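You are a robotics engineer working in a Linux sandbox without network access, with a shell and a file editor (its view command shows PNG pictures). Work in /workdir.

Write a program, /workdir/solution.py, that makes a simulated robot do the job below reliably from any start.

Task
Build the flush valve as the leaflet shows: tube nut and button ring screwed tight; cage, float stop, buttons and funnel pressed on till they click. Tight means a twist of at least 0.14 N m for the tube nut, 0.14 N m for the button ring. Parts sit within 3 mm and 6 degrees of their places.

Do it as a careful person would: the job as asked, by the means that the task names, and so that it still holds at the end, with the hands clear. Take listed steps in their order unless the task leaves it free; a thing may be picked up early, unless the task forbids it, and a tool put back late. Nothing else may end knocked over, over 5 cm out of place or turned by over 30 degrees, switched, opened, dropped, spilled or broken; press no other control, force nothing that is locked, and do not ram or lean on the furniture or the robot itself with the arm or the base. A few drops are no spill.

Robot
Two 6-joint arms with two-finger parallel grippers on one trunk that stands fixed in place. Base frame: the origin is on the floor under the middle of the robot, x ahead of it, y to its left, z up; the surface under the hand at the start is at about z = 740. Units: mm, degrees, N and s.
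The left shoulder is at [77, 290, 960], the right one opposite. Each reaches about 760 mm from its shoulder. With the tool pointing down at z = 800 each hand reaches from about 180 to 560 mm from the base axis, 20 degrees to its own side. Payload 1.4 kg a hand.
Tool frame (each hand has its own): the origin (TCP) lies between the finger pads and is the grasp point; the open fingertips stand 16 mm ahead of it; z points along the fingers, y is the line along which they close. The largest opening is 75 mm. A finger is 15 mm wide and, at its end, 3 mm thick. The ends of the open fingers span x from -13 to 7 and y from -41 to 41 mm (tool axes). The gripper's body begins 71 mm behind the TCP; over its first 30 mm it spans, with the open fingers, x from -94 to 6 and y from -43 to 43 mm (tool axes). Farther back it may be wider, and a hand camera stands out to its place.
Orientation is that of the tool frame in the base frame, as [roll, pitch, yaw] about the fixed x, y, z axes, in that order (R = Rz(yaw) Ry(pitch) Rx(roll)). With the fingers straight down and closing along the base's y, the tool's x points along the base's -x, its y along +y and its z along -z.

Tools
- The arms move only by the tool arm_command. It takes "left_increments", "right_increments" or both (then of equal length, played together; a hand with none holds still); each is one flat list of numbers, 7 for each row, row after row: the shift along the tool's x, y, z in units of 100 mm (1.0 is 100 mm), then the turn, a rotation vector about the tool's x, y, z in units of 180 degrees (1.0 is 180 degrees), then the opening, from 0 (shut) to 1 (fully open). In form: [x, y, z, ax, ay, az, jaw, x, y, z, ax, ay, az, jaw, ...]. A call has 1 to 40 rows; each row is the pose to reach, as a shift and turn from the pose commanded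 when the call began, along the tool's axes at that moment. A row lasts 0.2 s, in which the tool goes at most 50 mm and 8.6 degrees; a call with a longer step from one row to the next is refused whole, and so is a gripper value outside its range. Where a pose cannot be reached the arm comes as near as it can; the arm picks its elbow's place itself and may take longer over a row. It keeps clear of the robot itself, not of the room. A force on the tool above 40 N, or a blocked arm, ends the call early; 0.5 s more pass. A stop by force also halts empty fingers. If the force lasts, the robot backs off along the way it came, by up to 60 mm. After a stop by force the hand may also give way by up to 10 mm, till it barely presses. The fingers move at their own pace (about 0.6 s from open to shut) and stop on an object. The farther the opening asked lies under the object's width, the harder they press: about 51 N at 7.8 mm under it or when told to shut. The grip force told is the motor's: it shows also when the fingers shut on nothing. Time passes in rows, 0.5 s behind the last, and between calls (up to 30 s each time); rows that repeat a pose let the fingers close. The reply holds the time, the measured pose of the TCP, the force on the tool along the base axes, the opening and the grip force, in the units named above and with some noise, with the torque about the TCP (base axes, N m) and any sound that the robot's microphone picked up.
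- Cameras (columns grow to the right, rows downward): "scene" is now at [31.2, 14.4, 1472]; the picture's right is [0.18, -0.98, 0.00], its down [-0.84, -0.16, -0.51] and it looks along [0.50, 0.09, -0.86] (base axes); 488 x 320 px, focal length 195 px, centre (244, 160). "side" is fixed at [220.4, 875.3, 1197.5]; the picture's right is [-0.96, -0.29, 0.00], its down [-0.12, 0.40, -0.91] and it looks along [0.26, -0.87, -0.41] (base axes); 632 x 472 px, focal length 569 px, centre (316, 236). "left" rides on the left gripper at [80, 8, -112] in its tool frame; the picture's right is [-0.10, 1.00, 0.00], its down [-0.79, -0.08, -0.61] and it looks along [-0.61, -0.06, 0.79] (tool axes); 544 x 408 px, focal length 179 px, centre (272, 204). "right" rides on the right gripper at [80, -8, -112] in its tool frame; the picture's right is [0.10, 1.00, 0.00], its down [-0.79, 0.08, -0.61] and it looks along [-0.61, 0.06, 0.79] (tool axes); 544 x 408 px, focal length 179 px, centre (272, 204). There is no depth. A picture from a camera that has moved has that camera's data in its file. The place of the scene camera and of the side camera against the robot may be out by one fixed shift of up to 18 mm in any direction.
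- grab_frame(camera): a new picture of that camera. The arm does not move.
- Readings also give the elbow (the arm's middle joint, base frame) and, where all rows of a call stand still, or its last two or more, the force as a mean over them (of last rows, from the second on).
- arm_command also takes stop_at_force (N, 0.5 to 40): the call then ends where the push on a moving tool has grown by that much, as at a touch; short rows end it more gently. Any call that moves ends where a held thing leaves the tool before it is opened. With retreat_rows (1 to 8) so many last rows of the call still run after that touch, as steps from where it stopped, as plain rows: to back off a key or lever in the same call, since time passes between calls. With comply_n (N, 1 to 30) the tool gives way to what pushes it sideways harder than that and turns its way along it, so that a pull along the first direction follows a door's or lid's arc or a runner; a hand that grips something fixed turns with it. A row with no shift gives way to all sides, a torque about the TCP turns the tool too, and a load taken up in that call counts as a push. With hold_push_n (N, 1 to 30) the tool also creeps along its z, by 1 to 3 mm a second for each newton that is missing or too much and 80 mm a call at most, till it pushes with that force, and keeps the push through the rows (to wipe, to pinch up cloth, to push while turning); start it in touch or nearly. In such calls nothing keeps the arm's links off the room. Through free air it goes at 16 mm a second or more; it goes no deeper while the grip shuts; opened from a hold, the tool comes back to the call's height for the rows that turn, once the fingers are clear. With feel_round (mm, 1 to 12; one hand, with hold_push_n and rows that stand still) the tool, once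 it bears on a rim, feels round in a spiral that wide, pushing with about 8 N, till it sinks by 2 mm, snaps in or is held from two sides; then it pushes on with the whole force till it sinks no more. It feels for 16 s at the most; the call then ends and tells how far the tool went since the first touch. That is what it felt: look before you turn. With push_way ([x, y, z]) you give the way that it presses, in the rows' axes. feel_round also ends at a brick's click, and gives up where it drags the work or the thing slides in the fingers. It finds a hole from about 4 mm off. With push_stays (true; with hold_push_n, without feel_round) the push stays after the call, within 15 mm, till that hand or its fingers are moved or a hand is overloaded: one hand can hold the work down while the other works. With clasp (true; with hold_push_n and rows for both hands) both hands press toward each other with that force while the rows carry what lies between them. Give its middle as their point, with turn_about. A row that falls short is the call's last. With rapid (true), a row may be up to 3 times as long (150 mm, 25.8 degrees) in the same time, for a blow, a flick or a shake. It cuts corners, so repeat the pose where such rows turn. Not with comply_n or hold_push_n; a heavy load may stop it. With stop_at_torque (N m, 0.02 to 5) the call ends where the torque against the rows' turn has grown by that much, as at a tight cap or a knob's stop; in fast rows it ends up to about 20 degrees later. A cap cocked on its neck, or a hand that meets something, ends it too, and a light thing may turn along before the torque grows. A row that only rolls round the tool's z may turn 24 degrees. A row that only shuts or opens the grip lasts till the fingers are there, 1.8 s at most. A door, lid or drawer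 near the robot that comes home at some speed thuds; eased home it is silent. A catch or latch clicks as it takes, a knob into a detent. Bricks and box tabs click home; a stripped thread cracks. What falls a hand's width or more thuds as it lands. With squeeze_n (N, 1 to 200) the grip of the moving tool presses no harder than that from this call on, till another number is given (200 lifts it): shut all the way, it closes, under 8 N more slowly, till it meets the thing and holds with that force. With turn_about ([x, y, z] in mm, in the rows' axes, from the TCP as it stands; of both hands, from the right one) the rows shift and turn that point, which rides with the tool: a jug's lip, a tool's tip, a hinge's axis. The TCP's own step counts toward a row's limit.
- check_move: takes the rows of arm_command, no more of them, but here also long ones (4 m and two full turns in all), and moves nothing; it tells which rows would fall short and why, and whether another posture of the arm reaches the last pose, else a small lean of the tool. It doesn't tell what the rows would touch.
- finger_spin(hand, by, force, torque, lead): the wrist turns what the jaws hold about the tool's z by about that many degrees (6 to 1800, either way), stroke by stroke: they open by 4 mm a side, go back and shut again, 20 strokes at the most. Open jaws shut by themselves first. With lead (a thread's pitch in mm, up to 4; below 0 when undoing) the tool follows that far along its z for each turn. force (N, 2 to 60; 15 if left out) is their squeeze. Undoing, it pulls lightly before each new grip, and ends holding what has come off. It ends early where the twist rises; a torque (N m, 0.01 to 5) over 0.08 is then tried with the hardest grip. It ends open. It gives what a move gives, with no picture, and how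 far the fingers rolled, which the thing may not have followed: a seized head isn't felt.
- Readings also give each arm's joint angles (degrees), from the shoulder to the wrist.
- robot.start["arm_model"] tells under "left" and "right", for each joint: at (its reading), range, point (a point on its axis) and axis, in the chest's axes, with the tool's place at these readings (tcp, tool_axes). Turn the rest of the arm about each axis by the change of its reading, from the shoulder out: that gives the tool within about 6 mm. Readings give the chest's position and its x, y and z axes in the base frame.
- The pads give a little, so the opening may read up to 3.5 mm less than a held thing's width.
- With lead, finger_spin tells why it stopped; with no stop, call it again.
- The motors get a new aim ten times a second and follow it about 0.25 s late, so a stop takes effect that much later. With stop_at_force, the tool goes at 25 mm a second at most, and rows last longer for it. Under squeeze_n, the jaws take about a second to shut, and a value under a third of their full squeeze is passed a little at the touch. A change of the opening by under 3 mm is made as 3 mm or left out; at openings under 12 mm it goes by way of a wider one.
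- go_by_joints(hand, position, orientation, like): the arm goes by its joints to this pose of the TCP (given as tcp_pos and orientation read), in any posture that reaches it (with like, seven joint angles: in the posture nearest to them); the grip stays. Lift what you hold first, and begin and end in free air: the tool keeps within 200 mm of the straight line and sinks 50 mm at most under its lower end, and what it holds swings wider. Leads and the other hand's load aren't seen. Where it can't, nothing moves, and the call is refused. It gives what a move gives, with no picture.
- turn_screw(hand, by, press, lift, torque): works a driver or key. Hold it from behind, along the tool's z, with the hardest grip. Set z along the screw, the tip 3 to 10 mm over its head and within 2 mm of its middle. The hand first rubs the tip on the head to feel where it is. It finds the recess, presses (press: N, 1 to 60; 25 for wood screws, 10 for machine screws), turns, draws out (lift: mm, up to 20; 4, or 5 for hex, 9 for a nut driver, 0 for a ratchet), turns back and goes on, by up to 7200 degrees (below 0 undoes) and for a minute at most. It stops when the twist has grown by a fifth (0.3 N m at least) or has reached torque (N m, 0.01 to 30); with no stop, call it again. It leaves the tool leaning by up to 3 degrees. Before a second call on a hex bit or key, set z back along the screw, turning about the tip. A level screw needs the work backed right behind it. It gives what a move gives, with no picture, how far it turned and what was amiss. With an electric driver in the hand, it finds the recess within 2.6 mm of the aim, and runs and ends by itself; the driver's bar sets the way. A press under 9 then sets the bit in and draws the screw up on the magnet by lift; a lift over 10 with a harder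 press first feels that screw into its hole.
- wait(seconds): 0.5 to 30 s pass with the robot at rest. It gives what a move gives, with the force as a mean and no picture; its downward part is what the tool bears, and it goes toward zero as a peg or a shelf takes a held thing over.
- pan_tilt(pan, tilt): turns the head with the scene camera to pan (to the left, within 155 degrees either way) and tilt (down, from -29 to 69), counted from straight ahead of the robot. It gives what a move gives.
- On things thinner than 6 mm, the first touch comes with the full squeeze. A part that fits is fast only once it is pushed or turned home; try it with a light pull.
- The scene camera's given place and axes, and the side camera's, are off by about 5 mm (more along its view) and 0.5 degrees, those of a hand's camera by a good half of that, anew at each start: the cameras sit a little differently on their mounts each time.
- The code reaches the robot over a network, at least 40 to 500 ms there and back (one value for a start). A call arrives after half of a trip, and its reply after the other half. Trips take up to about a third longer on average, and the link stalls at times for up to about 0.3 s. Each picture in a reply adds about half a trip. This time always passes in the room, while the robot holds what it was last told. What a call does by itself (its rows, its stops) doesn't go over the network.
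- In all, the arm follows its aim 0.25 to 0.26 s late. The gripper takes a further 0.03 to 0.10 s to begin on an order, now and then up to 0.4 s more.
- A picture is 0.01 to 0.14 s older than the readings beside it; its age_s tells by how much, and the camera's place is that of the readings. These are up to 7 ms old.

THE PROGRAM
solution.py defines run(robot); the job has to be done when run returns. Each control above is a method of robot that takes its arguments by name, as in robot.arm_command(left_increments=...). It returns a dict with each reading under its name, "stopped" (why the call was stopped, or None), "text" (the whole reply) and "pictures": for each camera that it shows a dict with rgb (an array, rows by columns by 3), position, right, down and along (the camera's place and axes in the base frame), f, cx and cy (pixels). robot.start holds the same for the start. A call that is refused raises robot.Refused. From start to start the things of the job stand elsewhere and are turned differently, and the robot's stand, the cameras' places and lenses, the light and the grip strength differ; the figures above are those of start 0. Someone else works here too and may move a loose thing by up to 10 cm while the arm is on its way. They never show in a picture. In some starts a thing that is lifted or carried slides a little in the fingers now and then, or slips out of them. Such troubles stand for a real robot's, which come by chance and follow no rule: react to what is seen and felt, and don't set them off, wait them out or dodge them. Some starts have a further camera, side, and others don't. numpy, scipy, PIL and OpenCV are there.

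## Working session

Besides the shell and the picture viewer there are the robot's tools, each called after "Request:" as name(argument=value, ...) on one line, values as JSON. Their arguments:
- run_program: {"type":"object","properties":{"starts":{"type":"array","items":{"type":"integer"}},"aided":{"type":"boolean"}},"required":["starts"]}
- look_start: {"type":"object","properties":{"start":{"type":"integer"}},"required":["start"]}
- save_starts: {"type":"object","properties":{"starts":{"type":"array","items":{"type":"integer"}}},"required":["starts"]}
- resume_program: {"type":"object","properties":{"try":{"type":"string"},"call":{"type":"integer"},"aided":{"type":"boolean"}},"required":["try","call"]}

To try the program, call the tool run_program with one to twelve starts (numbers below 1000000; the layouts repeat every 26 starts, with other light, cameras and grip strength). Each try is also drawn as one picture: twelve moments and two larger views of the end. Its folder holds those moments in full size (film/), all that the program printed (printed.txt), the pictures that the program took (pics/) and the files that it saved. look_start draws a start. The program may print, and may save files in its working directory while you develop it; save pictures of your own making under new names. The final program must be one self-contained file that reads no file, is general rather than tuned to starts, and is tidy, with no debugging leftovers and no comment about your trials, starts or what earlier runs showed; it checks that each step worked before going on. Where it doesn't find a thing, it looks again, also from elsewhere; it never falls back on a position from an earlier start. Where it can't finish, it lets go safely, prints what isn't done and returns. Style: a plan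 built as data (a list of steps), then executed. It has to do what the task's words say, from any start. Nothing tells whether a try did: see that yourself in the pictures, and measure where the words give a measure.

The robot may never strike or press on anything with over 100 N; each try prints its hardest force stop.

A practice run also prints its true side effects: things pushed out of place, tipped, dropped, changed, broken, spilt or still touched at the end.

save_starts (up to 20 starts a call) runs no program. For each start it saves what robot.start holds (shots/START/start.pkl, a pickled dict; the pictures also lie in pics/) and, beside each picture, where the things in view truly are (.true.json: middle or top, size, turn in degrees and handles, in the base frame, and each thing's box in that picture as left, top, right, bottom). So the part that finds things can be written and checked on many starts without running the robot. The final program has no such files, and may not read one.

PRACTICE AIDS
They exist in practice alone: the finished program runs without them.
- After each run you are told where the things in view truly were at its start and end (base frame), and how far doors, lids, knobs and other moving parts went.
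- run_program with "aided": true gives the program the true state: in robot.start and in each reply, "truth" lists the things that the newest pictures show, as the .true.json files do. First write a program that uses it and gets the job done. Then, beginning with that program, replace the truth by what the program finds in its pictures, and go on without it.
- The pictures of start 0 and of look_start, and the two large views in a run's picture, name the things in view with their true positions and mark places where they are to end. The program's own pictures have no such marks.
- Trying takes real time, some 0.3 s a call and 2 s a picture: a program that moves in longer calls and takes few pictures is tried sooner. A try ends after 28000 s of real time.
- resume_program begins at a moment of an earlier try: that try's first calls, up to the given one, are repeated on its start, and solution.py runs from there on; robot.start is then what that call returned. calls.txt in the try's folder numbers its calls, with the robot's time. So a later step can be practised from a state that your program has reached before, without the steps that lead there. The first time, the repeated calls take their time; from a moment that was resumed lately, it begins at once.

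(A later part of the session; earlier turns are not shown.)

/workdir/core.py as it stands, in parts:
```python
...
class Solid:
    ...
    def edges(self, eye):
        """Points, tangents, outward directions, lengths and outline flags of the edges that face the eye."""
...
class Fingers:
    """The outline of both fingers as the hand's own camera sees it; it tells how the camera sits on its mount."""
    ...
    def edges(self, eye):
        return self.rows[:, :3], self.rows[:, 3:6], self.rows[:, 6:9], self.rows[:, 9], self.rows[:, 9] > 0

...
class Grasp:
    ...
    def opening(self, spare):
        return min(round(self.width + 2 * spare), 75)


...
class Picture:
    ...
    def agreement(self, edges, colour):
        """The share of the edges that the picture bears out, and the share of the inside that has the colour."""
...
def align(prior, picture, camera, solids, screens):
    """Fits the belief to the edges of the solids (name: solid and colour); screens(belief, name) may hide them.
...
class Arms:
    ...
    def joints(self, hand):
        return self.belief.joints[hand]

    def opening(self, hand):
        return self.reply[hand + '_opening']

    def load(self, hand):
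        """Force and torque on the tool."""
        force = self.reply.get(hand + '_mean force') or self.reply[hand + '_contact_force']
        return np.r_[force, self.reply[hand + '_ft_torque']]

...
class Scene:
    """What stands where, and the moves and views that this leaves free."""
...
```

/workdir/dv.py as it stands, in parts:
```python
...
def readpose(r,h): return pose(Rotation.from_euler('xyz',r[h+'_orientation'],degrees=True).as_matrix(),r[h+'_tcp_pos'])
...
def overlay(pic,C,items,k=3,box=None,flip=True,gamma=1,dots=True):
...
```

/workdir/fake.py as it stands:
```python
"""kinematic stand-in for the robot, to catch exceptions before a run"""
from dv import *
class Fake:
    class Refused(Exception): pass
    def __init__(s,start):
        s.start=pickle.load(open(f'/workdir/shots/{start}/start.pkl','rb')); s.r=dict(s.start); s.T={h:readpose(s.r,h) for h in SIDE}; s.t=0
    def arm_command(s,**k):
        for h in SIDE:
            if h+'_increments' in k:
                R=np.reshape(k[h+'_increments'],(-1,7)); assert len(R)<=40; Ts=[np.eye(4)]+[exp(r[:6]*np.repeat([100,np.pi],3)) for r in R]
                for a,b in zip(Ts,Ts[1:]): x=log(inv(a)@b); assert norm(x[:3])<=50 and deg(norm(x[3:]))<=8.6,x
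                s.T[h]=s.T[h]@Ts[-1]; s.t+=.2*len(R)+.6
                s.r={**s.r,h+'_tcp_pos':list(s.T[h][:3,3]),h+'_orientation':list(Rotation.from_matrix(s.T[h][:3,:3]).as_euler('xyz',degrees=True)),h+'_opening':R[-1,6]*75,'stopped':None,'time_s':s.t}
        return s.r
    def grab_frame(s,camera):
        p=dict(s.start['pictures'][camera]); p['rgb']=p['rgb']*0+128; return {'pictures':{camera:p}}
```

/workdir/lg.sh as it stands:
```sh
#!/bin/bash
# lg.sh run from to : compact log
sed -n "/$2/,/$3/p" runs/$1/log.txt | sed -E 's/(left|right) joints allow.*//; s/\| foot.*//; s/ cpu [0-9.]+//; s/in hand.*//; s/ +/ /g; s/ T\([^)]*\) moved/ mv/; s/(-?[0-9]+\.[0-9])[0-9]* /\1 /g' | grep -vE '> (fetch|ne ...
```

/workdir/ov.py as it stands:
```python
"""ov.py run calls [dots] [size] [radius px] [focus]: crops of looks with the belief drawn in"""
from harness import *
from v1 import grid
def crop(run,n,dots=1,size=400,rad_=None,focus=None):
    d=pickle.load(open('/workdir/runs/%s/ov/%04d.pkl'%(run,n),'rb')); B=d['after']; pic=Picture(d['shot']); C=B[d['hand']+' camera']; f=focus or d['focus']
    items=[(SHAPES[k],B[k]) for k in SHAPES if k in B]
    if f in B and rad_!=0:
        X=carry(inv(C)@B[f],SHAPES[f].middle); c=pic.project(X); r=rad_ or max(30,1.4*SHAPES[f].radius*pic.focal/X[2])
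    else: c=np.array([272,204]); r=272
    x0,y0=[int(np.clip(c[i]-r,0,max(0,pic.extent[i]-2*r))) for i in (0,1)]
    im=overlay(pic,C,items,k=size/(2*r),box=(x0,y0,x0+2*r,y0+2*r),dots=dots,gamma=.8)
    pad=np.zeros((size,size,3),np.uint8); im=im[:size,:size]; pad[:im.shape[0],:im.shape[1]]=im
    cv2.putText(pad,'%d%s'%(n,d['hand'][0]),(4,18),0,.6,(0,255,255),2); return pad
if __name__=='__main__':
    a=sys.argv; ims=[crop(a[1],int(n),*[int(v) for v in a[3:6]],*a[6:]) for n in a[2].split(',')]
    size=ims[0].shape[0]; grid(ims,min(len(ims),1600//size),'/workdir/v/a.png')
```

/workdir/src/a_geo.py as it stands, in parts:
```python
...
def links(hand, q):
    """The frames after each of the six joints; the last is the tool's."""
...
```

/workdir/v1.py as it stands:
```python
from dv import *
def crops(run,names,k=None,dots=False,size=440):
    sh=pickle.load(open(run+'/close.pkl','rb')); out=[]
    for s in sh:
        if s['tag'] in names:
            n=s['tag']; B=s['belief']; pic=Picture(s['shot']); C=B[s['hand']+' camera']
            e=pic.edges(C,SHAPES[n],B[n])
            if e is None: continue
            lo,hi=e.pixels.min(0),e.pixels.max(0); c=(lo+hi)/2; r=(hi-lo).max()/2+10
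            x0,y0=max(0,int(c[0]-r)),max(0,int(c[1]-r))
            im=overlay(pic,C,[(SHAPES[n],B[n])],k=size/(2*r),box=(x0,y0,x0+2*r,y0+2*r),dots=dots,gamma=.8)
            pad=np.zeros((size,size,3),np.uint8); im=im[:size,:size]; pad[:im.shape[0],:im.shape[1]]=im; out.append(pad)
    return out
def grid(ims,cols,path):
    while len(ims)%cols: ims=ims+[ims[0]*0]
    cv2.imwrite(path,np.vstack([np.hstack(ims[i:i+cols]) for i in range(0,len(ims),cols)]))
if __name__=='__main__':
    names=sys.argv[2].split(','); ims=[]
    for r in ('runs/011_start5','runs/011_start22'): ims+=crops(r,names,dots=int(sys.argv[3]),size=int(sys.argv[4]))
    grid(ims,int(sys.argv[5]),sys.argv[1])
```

View /workdir/v/a.png

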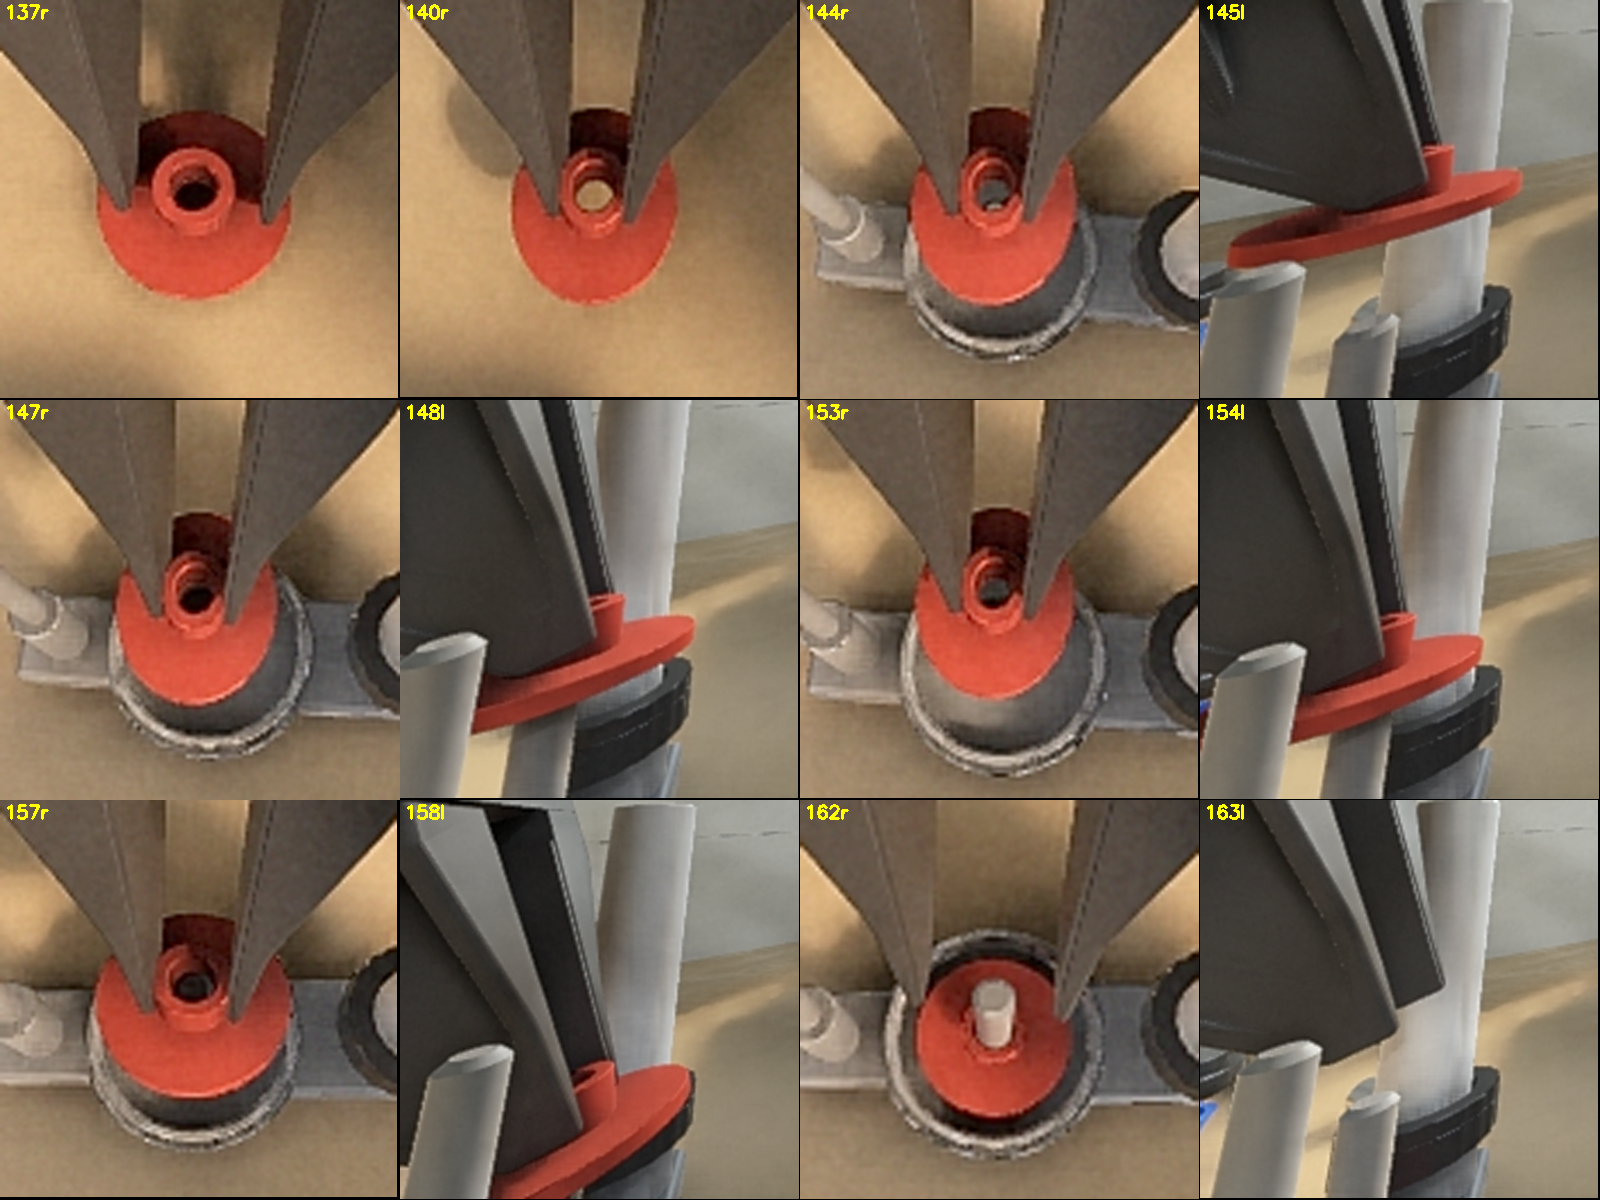

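```bash
cd /workdir && ./lg.sh 012_start20 '> fit tube' 'Traceback'; ./lg.sh 012_start11 '> fit cage' 'Traceback'; ./lg.sh 012_start11 '> fit seal' '> fit piston' | tail -22; grep cal runs/012_*/log.txt | grep -v call
```

```text
 79.6 > fit tube
 79.6 < next_move (right,G(h108 l30),105.00,None)
 79.6 > pick right tube G(h108 l30) 105.00
 84.2 #52 arm r rows 14 [617.5, -322.0, 911.0] F [-3.7, -0.4, -0.6] M [-0.02, 0.01, -0.02] jaw 38.1 0.0 
 84.2 look r #53 tube:92 cage:76 siat:91 coer:86 :: tube mv [-0. -0. -0.] 
 86.0 #54 arm r rows 4 [613.9, -323.4, 894.7] F [1.6, 0.0, 0.7] M [-0.02, 0.04, -0.03] jaw 38.1 0.1 
 87.7 #55 arm r rows 5 [615.0, -322.8, 859.4] F [8.3, -1.9, 1.9] M [-0.04, 0.06, 0.01] jaw 38.1 0.0 
 87.7 look r #56 tube:80 cage:71 siat:82 coer:85 :: tube mv [ 0. -0. -0.] 
 89.2 #57 arm r rows 2 [615.4, -325.0, 859.4] F [-11.6, 1.0, -1.1] M [-0.03, -0.12, -0.05] jaw 38.1 0.0 
 89.2 look r #58 tube:81 cage:62 siat:41 coer:49 :: tube mv [-2.6 -1.8 0. ] 
 90.7 #59 arm r rows 2 [610.3, -327.1, 858.2] F [7.6, 0.0, 0.1] M [0.01, 0.06, 0.02] jaw 38.1 0.1 
 90.7 look r #60 tube:66 cage:73 siat:84 coer:79 :: tube mv [0.1 0.2 0.1] 
 90.7 == checkpoint fail call 60
 90.7 Traceback (most recent call last):
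 364.5 > fit cage
 364.5 < next_move (left,G(h82 l65),0.00,None)
 364.5 > pick left cage G(h82 l65) 0.00
 368.0 #250 arm l rows 2 [321.1, 34.1, 846.3] F [0.7, -0.2, -0.6] M [-0.07, -0.03, 0.04] jaw 69.6 0.2 
 372.6 #251 arm l rows 18 [446.4, 306.3, 829.8] F [-1.9, -0.5, 2.3] M [-0.03, 0.04, 0.03] jaw 69.6 0.0 
 372.6 look l #252 cage:70 siat:94 flop:97 :: cage mv [-0. -0. 0.] 
 374.7 #253 arm l rows 6 [443.1, 308.2, 773.9] F [0.4, -1.0, 1.3] M [-0.01, 0.04, 0.0] jaw 69.6 0.1 
 374.7 look l #254 cage:73 flop:92 :: cage mv [-0. -0. 0.] 
 375.9 #255 arm l rows 2 [443.5, 307.8, 772.0] F [-1.2, -0.3, -0.1] M [0.03, 0.05, 0.01] jaw 69.6 0.0 
 375.9 look l #256 cage:73 flop:94 :: cage mv [ 0. 0. -0.] 
 377.2 #257 arm l rows 2 [445.7, 307.1, 773.6] F [0.7, -0.6, -0.9] M [0.01, 0.04, 0.0] jaw 69.6 0.0 
 377.2 look l #258 cage:73 flop:92 :: cage mv [ 0. 0. -0.] 
 378.8 #259 arm l rows 1 {'squeeze_n': 35} [445.7, 306.9, 773.4] F [0.52, -0.06, 0.16] M [0.03, 0.05, -0.04] jaw 56.4 32.6 
 380.3 #260 arm l rows 4 [444.6, 307.3, 800.7] F [0.3, 0.2, -2.9] M [0.01, -0.03, 0.02] jaw 56.4 32.2 
 380.3 look l #261 cage:72 siat:96 flop:92 :: cage mv [-0.5 0.2 -0.4] 
 380.3 > bring_on left cage G(h82 l65)
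 380.3 == checkpoint fail call 261
 380.3 Traceback (most recent call last):
 268.9 < watch True
 268.9 look l #179 foot:60 tube:74 nuut:87 seal:91 pion:89 riat:93 cage:76 siat:90 coer:83 laon:68 smon:61 fuel:92 :: seal mv [ 1.6 1. -0.3] seat off [ 1.4 -2.0 71.57] tilt [-0.1 0.4] 
 268.9 look r #180 foot:32 tube:43 nuut:38 seal:81 pion:27 cage:28 :: seal mv [ 0. 0. -0.1] seat off [ 1.5 -2.0 71.42] tilt [-0.2 0.3] 
 271.7 #181 arm l rows 4 [325.0, 37.8, 835.5] F [-1.6, 0.9, 1.2] M [0.02, -0.03, -0.02] jaw 18.2 6.3 
 271.7 look l #182 foot:70 tube:78 nuut:90 seal:88 pion:90 riat:95 cage:81 coer:84 laon:71 smon:63 fuel:92 :: seal mv [0.5 0.2 0.1] seat off [ 1.0 2. 57.93] tilt [-0.5 -0.3] 
 271.7 look r #183 foot:39 tube:47 nuut:37 seal:75 pion:26 cage:25 :: seal mv [ 0.2 0. -0.3] seat off [ 0.9 1.7 57.59] tilt [-0.6 -0.2] 
 273.7 #184 arm l rows 2 [327.3, 36.7, 836.0] F [0.1, -0.2, -0.5] M [-0.02, 0.0, 0.02] jaw 18.2 6.6 
 273.7 look l #185 foot:66 tube:78 nuut:90 seal:89 pion:90 riat:92 cage:79 coer:85 laon:71 smon:61 fuel:91 :: seal mv [-0.6 -0.4 -0.2] seat off [-0.7 0.1 57.73] tilt [0. 0.1] 
 273.7 look r #186 foot:38 tube:42 nuut:36 seal:62 pion:24 cage:28 :: seal mv [ 0.1 0. -0.1] seat off [-0.7 0.0 57.66] tilt [-0.1 0.2] 
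 277.0 #187 arm l rows 7 [327.3, 37.5, 830.1] F [0.41, -0.26, 1.74] M [0.06, 0.04, -0.01] jaw 18.2 6.8 
 280.0 #188 arm l rows 12 [326.5, 37.6, 777.8] F [-3.33, 2.79, 3.27] M [0.03, -0.08, -0.01] jaw 18.2 6.2 
 280.0 look l #189 foot:77 tube:85 nuut:86 seal:87 riat:85 coer:83 laon:78 smon:60 fuel:89 :: seal mv [0. 0.1 0.6] seat off [0.2 0.6 0.47] tilt [-0.3 -0. ] 
 280.0 look r #190 foot:41 tube:51 nuut:44 pion:29 :: seal mv [-0. -0.2 -0. ] seat off [0.3 0.6 0.48] tilt [-0.3 -0. ] 
 280.0 > leave left seal G(h10 l-15)
 281.7 #191 arm l rows 1 [328.3, 37.2, 778.1] F [1.1, -0.8, 2.2] M [0.1, 0.08, 0.0] jaw 18.2 6.9 
 282.7 #192 arm l rows 1 {'squeeze_n': 200} [326.8, 36.8, 778.2] F [-1.38, 0.58, 0.55] M [0.06, 0.03, 0.0] jaw 27.4 0.1 
 284.1 #193 arm l rows 4 [326.3, 37.9, 800.9] F [-0.1, 0.3, -0.8] M [-0.01, -0.04, -0.01] jaw 27.4 0.1 
 284.1 look l #194 foot:70 tube:60 nuut:88 seal:83 pion:38 riat:89 cage:92 coer:83 laon:74 smon:65 fuel:87 :: seal mv [-0.1 -0.2 -0.3] seat off [-0.2 0.1 0.25] tilt [ 0.4 -0.3] 
 284.1 look r #195 foot:48 tube:48 nuut:44 pion:29 :: seal mv [-0. -0. -0.] seat off [-0.2 0.1 0.25] tilt [ 0.4 -0.3] 
 284.1 < fit left
 284.1 == checkpoint seal call 195
 284.1 > fit piston
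runs/012_start11/log.txt:   0.0 cal False
runs/012_start11/log.txt:   0.0 cal True
runs/012_start11/log.txt:  10.7 cal True [  78.92    9.78 -110.96]
runs/012_start11/log.txt:  13.7 cal True [  78.82    9.78 -110.86]
runs/012_start11/log.txt:  20.1 cal False [  82.49   -9.73 -113.84]
runs/012_start11/log.txt:  23.0 cal False [  82.48   -9.71 -113.84]
runs/012_start20/log.txt:   0.0 cal True
runs/012_start20/log.txt:   0.0 cal True
runs/012_start20/log.txt:  11.4 cal True [  80.05    9.5  -102.71]
runs/012_start20/log.txt:  14.3 cal True [  80.05    9.63 -102.63]
runs/012_start20/log.txt:  21.0 cal True [  80.46   -9.63 -111.67]
runs/012_start20/log.txt:  24.3 cal True [  80.38   -9.77 -111.67]
runs/012_start24/log.txt:   0.0 cal False
runs/012_start24/log.txt:   0.0 cal False
runs/012_start24/log.txt:  13.2 cal False [  79.04    8.49 -111.62]
runs/012_start24/log.txt:  17.4 cal True [  79.9     9.33 -111.06]
runs/012_start24/log.txt:  24.9 cal False [  80.48   -7.82 -110.71]
runs/012_start24/log.txt:  28.6 cal True [  80.9    -8.53 -113.32]
```

```bash
cd /workdir && python3 - <<'EOF'
from ov import *
ims=[crop('012_start20',n,1,530,120) for n in (56,58,60)]+[crop('012_start11',n,1,530,150) for n in (180,190)]+[crop('012_start24',242,1,530,150)]
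grid(ims,3,'v/a.png')
EOF
```

```text
(no output)
```

View /workdir/v/a.png

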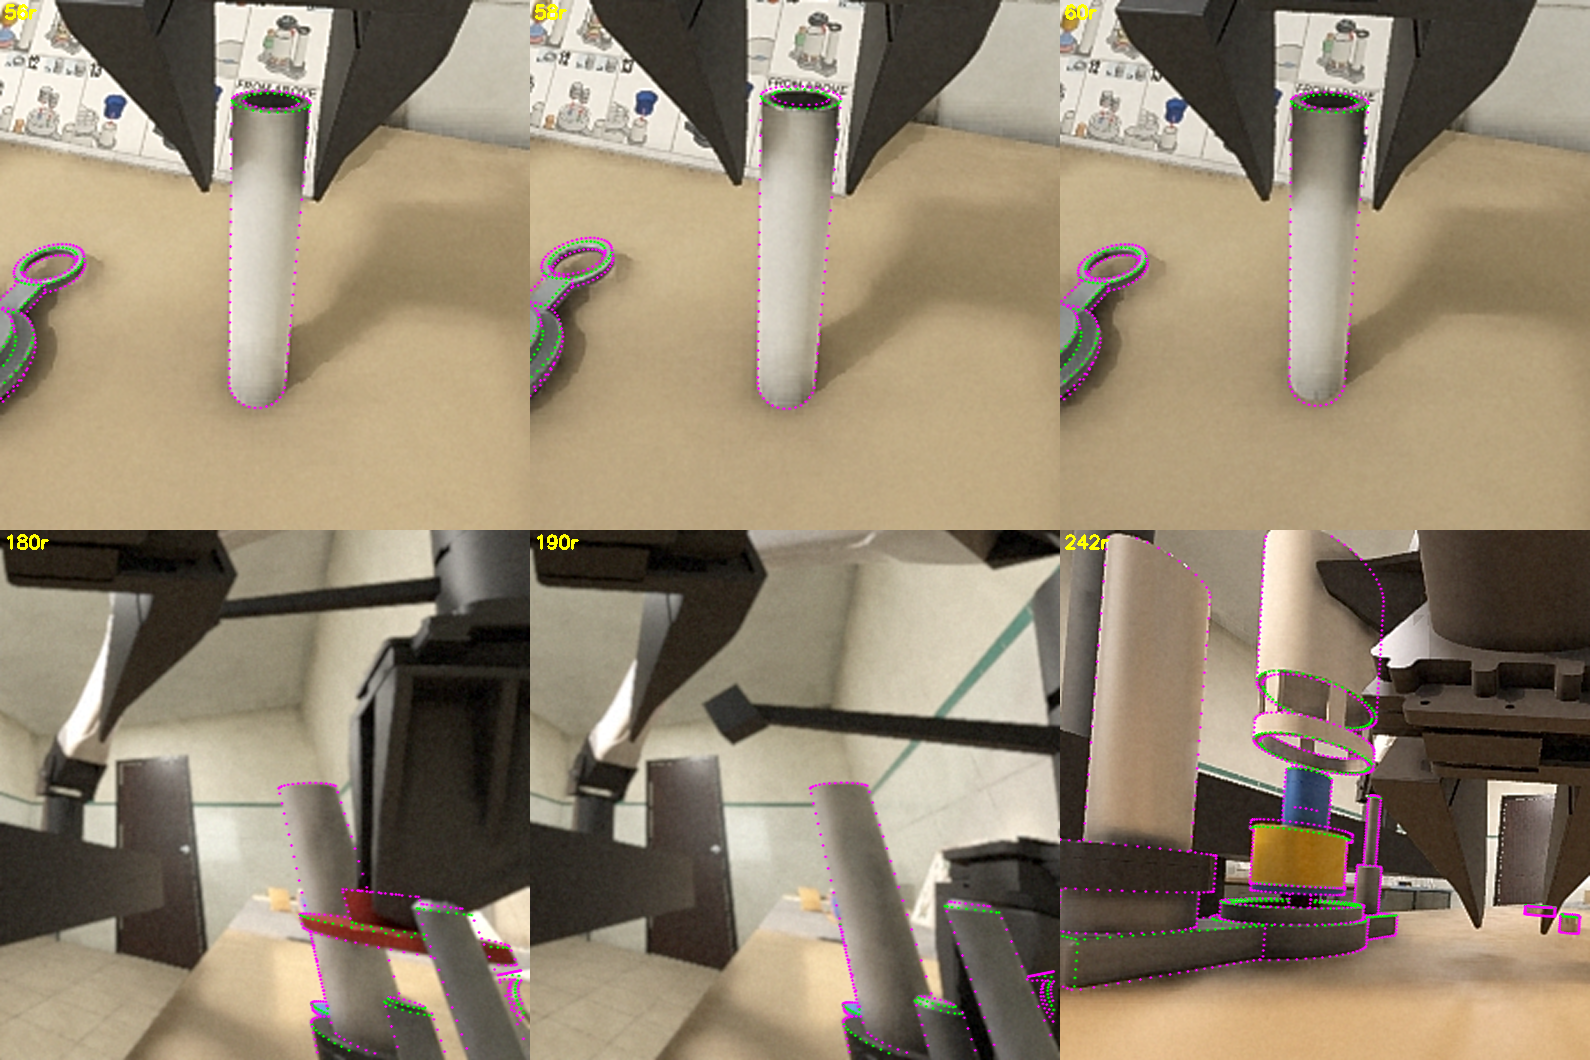

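```bash
cd /workdir && python3 - <<'EOF'
from harness import *
for run in ('012_start20','012_start11','012_start24'):
    st=pickle.load(open('shots/%s/start.pkl'%run[9:],'rb')); M={h:inv(readpose(st,h))@Picture(st['pictures'][h]).stated for h in SIDE}
    out=[]
    for f in sorted(glob.glob('runs/%s/ov/*.pkl'%run)):
        d=pickle.load(open(f,'rb')); h=d['hand']; T=Picture(d['shot']).stated@inv(M[h]); T0=links(h,d['before'].joints[h])[-1]
        x=log(inv(T0)@T); out.append((int(f[-8:-4]),norm(x[:3]),deg(norm(x[3:]))))
    out=np.array(out); print(run,np.percentile(out[:,1],[50,80,90,100]),np.percentile(out[:,2],[50,80,90,100]),[(int(a),round(b,1)) for a,b,c in out if b>.6])
EOF
sed -n 1,12p runs/012_start20/calls.txt
```

```text
012_start20 [0.84 1.23 1.62 2.03] [0.11 0.14 0.15 0.2 ] [(16, np.float64(1.0)), (19, np.float64(0.9)), (21, np.float64(0.7)), (23, np.float64(0.8)), (26, np.float64(0.9)), (28, np.float64(1.2)), (34, np.float64(1.3)), (37, np.float64(2.0)), (40, np.float64(1.8)), (43, np.float64(1.6)), (51, np.float64(0.6)), (56, np.float64(0.8)), (58, np.float64(0.9)), (60, np.float64(0.9))]
012_start11 [1.18 1.5  1.75 2.17] [0.09 0.12 0.14 0.23] [(11, np.float64(0.6)), (13, np.float64(0.6)), (16, np.float64(1.3)), (18, np.float64(1.6)), (20, np.float64(1.8)), (23, np.float64(1.6)), (25, np.float64(2.2)), (31, np.float64(1.3)), (46, np.float64(1.0)), (52, np.float64(0.8)), (54, np.float64(1.8)), (56, np.float64(1.9)), (59, np.float64(2.1)), (61, np.float64(1.3)), (67, np.float64(0.7)), (70, np.float64(0.6)), (72, np.float64(1.1)), (74, np.float64(1.1)), (83, np.float64(1.2)), (85, np.float64(1.1)), (86, np.float64(1.3)), (88, np.float64(0.7)), (89, np.float64(1.2)), (91, np.float64(0.8)), (92, np.float64(1.2)), (96, np.float64(1.3)), (100, np.float64(0.6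)), (101, np.float64(1.5)), (105, np.float64(0.6)), (107, np.float64(0.7)), (109, np.float64(0.7)), (114, np.float64(1.3)), (125, np.float64(1.6)), (127, np.float64(1.3)), (129, np.float64(1.5)), (132, np.float64(1.5)), (135, np.float64(1.5)), (136, np.float64(1.2)), (138, np.float64(1.4)), (139, np.float64(1.1)), (142, np.float64(1.2)), (143, np.float64(1.2)), (145, np.float64(1.4)), (146, np.float64(1.2)), (148, np.float64(1.2)), (149, np.float64(1.2)), (152, np.float64(1.4)), (153, np.float64(1.1)), (155, np.float64(1.2)), (156, np.float64(1.1)), (158, np.float64(1.4)), (159, np.float64(1.1)), (161, np.float64(1.5)), (162, np.float64(1.1)), (166, np.float64(1.0)), (167, np.float64(1.0)), (170, np.float64(1.4)), (172, np.float64(1.5)), (175, np.float64(1.2)), (180, np.float64(1.2)), (182, np.float64(1.4)), (183, np.float64(1.1)), (185, np.float64(0.7)), (186, np.float64(1.1)), (190, np.float64(1.1)), (195, np.float64(1.2)), (198, np.float64(1.4)), (200, np.float64(1.3)), (203, np.float64(1.7)), (207, np.float64(1.5)), (208, np.float64(1.3)), (211, np.float64(1.4)), (214, np.float64(1.1)), (215, np.float64(1.4)), (219, np.float64(0.8)), (220, np.float64(1.3)), (225, np.float64(1.9)), (227, np.float64(1.1)), (229, np.float64(1.7)), (231, np.float64(2.0)), (234, np.float64(1.9)), (236, np.float64(1.5)), (238, np.float64(1.9)), (240, np.float64(1.6)), (242, np.float64(1.6)), (245, np.float64(1.5)), (249, np.float64(1.8)), (252, np.float64(1.6)), (256, np.float64(1.3)), (258, np.float64(1.4)), (261, np.float64(1.8))]
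012_start24 [0.86 1.6  1.86 3.7 ] [0.09 0.12 0.14 0.4 ] [(8, np.float64(0.7)), (13, np.float64(0.6)), (29, np.float64(0.7)), (31, np.float64(3.7)), (34, np.float64(1.9)), (37, np.float64(2.1)), (47, np.float64(1.5)), (50, np.float64(1.5)), (52, np.float64(1.7)), (55, np.float64(1.5)), (57, np.float64(2.0)), (63, np.float64(1.8)), (79, np.float64(1.6)), (82, np.float64(1.6)), (85, np.float64(1.5)), (89, np.float64(1.7)), (94, np.float64(1.3)), (98, np.float64(0.6)), (103, np.float64(0.7)), (106, np.float64(0.6)), (107, np.float64(2.0)), (109, np.float64(0.6)), (110, np.float64(1.9)), (113, np.float64(1.9)), (116, np.float64(1.0)), (117, np.float64(1.9)), (119, np.float64(1.4)), (120, np.float64(1.9)), (123, np.float64(0.7)), (124, np.float64(1.9)), (126, np.float64(0.8)), (127, np.float64(1.9)), (132, np.float64(1.9)), (145, np.float64(1.7)), (148, np.float64(1.5)), (151, np.float64(1.6)), (154, np.float64(1.6)), (158, np.float64(1.5)), (163, np.float64(1.6)), (165, np.float64(0.7)), (167, np.float64(1.0)), (170, np.float64(0.6)), (176, np.float64(0.9)), (179, np.float64(1.2)), (182, np.float64(1.3)), (185, np.float64(1.2)), (189, np.float64(1.2)), (194, np.float64(1.0)), (199, np.float64(1.7)), (202, np.float64(1.8)), (204, np.float64(1.4)), (206, np.float64(1.5)), (209, np.float64(1.6)), (213, np.float64(0.8)), (214, np.float64(0.7)), (217, np.float64(1.5)), (218, np.float64(0.9)), (220, np.float64(1.3)), (221, np.float64(0.8)), (224, np.float64(1.5)), (225, np.float64(0.8)), (229, np.float64(1.3)), (230, np.float64(0.8)), (233, np.float64(1.3)), (235, np.float64(1.2)), (238, np.float64(1.0)), (241, np.float64(1.9)), (242, np.float64(0.9)), (244, np.float64(1.5)), (248, np.float64(1.8)), (251, np.float64(1.7)), (254, np.float64(1.8)), (266, np.float64(1.5))]
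1 3.4 s arm_command
2 5.7 s arm_command
3 7.1 s pan_tilt
4 7.2 s grab_frame
5 11.4 s arm_command
6 11.6 s grab_frame
7 14.3 s arm_command
8 14.5 s grab_frame
9 18.7 s arm_command
10 21.0 s arm_command
11 21.2 s grab_frame
12 24.3 s arm_command
```

```bash
cd /workdir && cat > t10.py <<'EOF'
from harness import *
from fake import Fake
from v1 import grid
ims=[]
for st in range(0,40):
    R=Fake(st); S=Scene(R); out=[]
    for h in SIDE:
        pic=Picture(R.start['pictures'][h]); F=Fingers(S.arms.opening(h))
        B,rating=align(S.belief,pic,h+' camera',{h:(F,'black')},lambda *_:[])
        e=pic.edges(B[h+' camera'],F,B[h]); a=pic.agreement(e,'black')
        d=log(inv(S.belief.local[h+' camera'])@B.local[h+' camera'])[:3]; sd=np.sqrt(np.diag(B.cov)[B.slot[h+' camera']])[:3]
        out.append('%.2f (%.2f %.2f) %s'%(rating[h][1],*a,d.round(1)))
        if rating[h][1]<.6 and len(ims)<6: ims.append(overlay(pic,B[h+' camera'],[(F,B[h])],k=2,box=(140,150,405,408),gamma=.7))
    print(st,*out,sd)
grid(ims,3,'v/a.png')
EOF
python3 t10.py | awk 'NR%2==1'
```

```text
0 0.90 (0.90 0.54) [ 3.7 -1.5  2.6] 0.73 (0.89 0.34) [-1.2 -0.2  0.4] [0.67 0.48 0.55]
2 0.90 (0.90 0.56) [ 0.8  1.7 -7.1] 0.91 (0.91 0.68) [ 1.2  0.9 -0.5] [0.67 0.49 0.54]
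4 0.79 (0.96 0.36) [ 0.8 -1.4 -7.6] 0.95 (0.95 0.51) [1.7 0.3 2.2] [0.66 0.46 0.52]
6 0.45 (0.83 0.12) [-2.6 -1.7 -1. ] 0.46 (0.92 0.08) [ 2.4  1.5 -9.1] [0.71 0.54 0.6 ]
8 0.79 (0.95 0.36) [ 0.1 -1.3  5.9] 0.53 (0.92 0.15) [-1.6  2.7  3.5] [0.66 0.45 0.53]
10 0.65 (0.95 0.24) [ 2.8  0.4 -5. ] 0.95 (0.95 0.86) [-0.1 -1.5 -2.5] [0.67 0.5  0.55]
12 0.75 (0.89 0.37) [1.4 0.2 3.2] 0.60 (0.91 0.22) [-0.7  2.3  0. ] [0.68 0.48 0.56]
14 0.74 (0.96 0.31) [ 2.3 -0.5 -3.5] 0.88 (0.94 0.44) [1.  2.  3.9] [0.67 0.48 0.54]
16 0.89 (0.89 0.50) [-0.7  1.9 -2.7] 0.71 (0.94 0.30) [ 3.5 -0.5 -4. ] [0.67 0.5  0.56]
18 0.65 (0.95 0.24) [-0.2  0.4 -1.1] 0.84 (0.89 0.45) [ 0.5 -2.  -3.4] [0.68 0.51 0.56]
20 0.75 (0.96 0.32) [ 1.7 -6.2  6.3] 0.90 (0.91 0.49) [-1.9  0.3 -0.9] [0.67 0.49 0.57]
22 0.62 (0.95 0.21) [-3.2 -1.6 -1.5] 0.70 (0.95 0.28) [ 2.6 -0.7  1.3] [0.66 0.47 0.53]
24 0.54 (0.91 0.16) [ 0.4 -1.3  0.1] 0.51 (0.93 0.13) [-0.7  1.4 -2.5] [0.68 0.52 0.55]
26 0.83 (0.92 0.42) [-0.2 -0.3  1.1] 0.42 (0.89 0.06) [0.3 2.8 4. ] [0.67 0.47 0.56]
28 0.47 (0.93 0.09) [1.3 0.5 1.3] 0.38 (0.89 0.02) [  0.7  -0.4 -10.1] [0.71 0.57 0.66]
30 0.95 (0.95 0.61) [-0.8 -1.  -1.4] 0.95 (0.95 0.61) [-0.7  3.7 -0.3] [0.68 0.48 0.56]
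32 0.43 (0.85 0.09) [ 0.2 -1.3  4.8] 0.43 (0.95 0.05) [-1.1 -0.9 -4. ] [0.68 0.5  0.58]
34 0.66 (0.92 0.26) [-1.7 -1.   2.4] 0.88 (0.88 0.62) [-3.2  1.1 -3.1] [0.68 0.49 0.57]
36 0.52 (0.96 0.12) [ 0.1 -0.4 -2.3] 0.84 (0.93 0.42) [ 0.4 -1.4 -2.4] [0.67 0.49 0.56]
38 0.58 (0.90 0.20) [ 1.1  0.5 -3.4] 0.68 (0.87 0.32) [-5.1  0.5 -6.1] [0.69 0.54 0.61]
```

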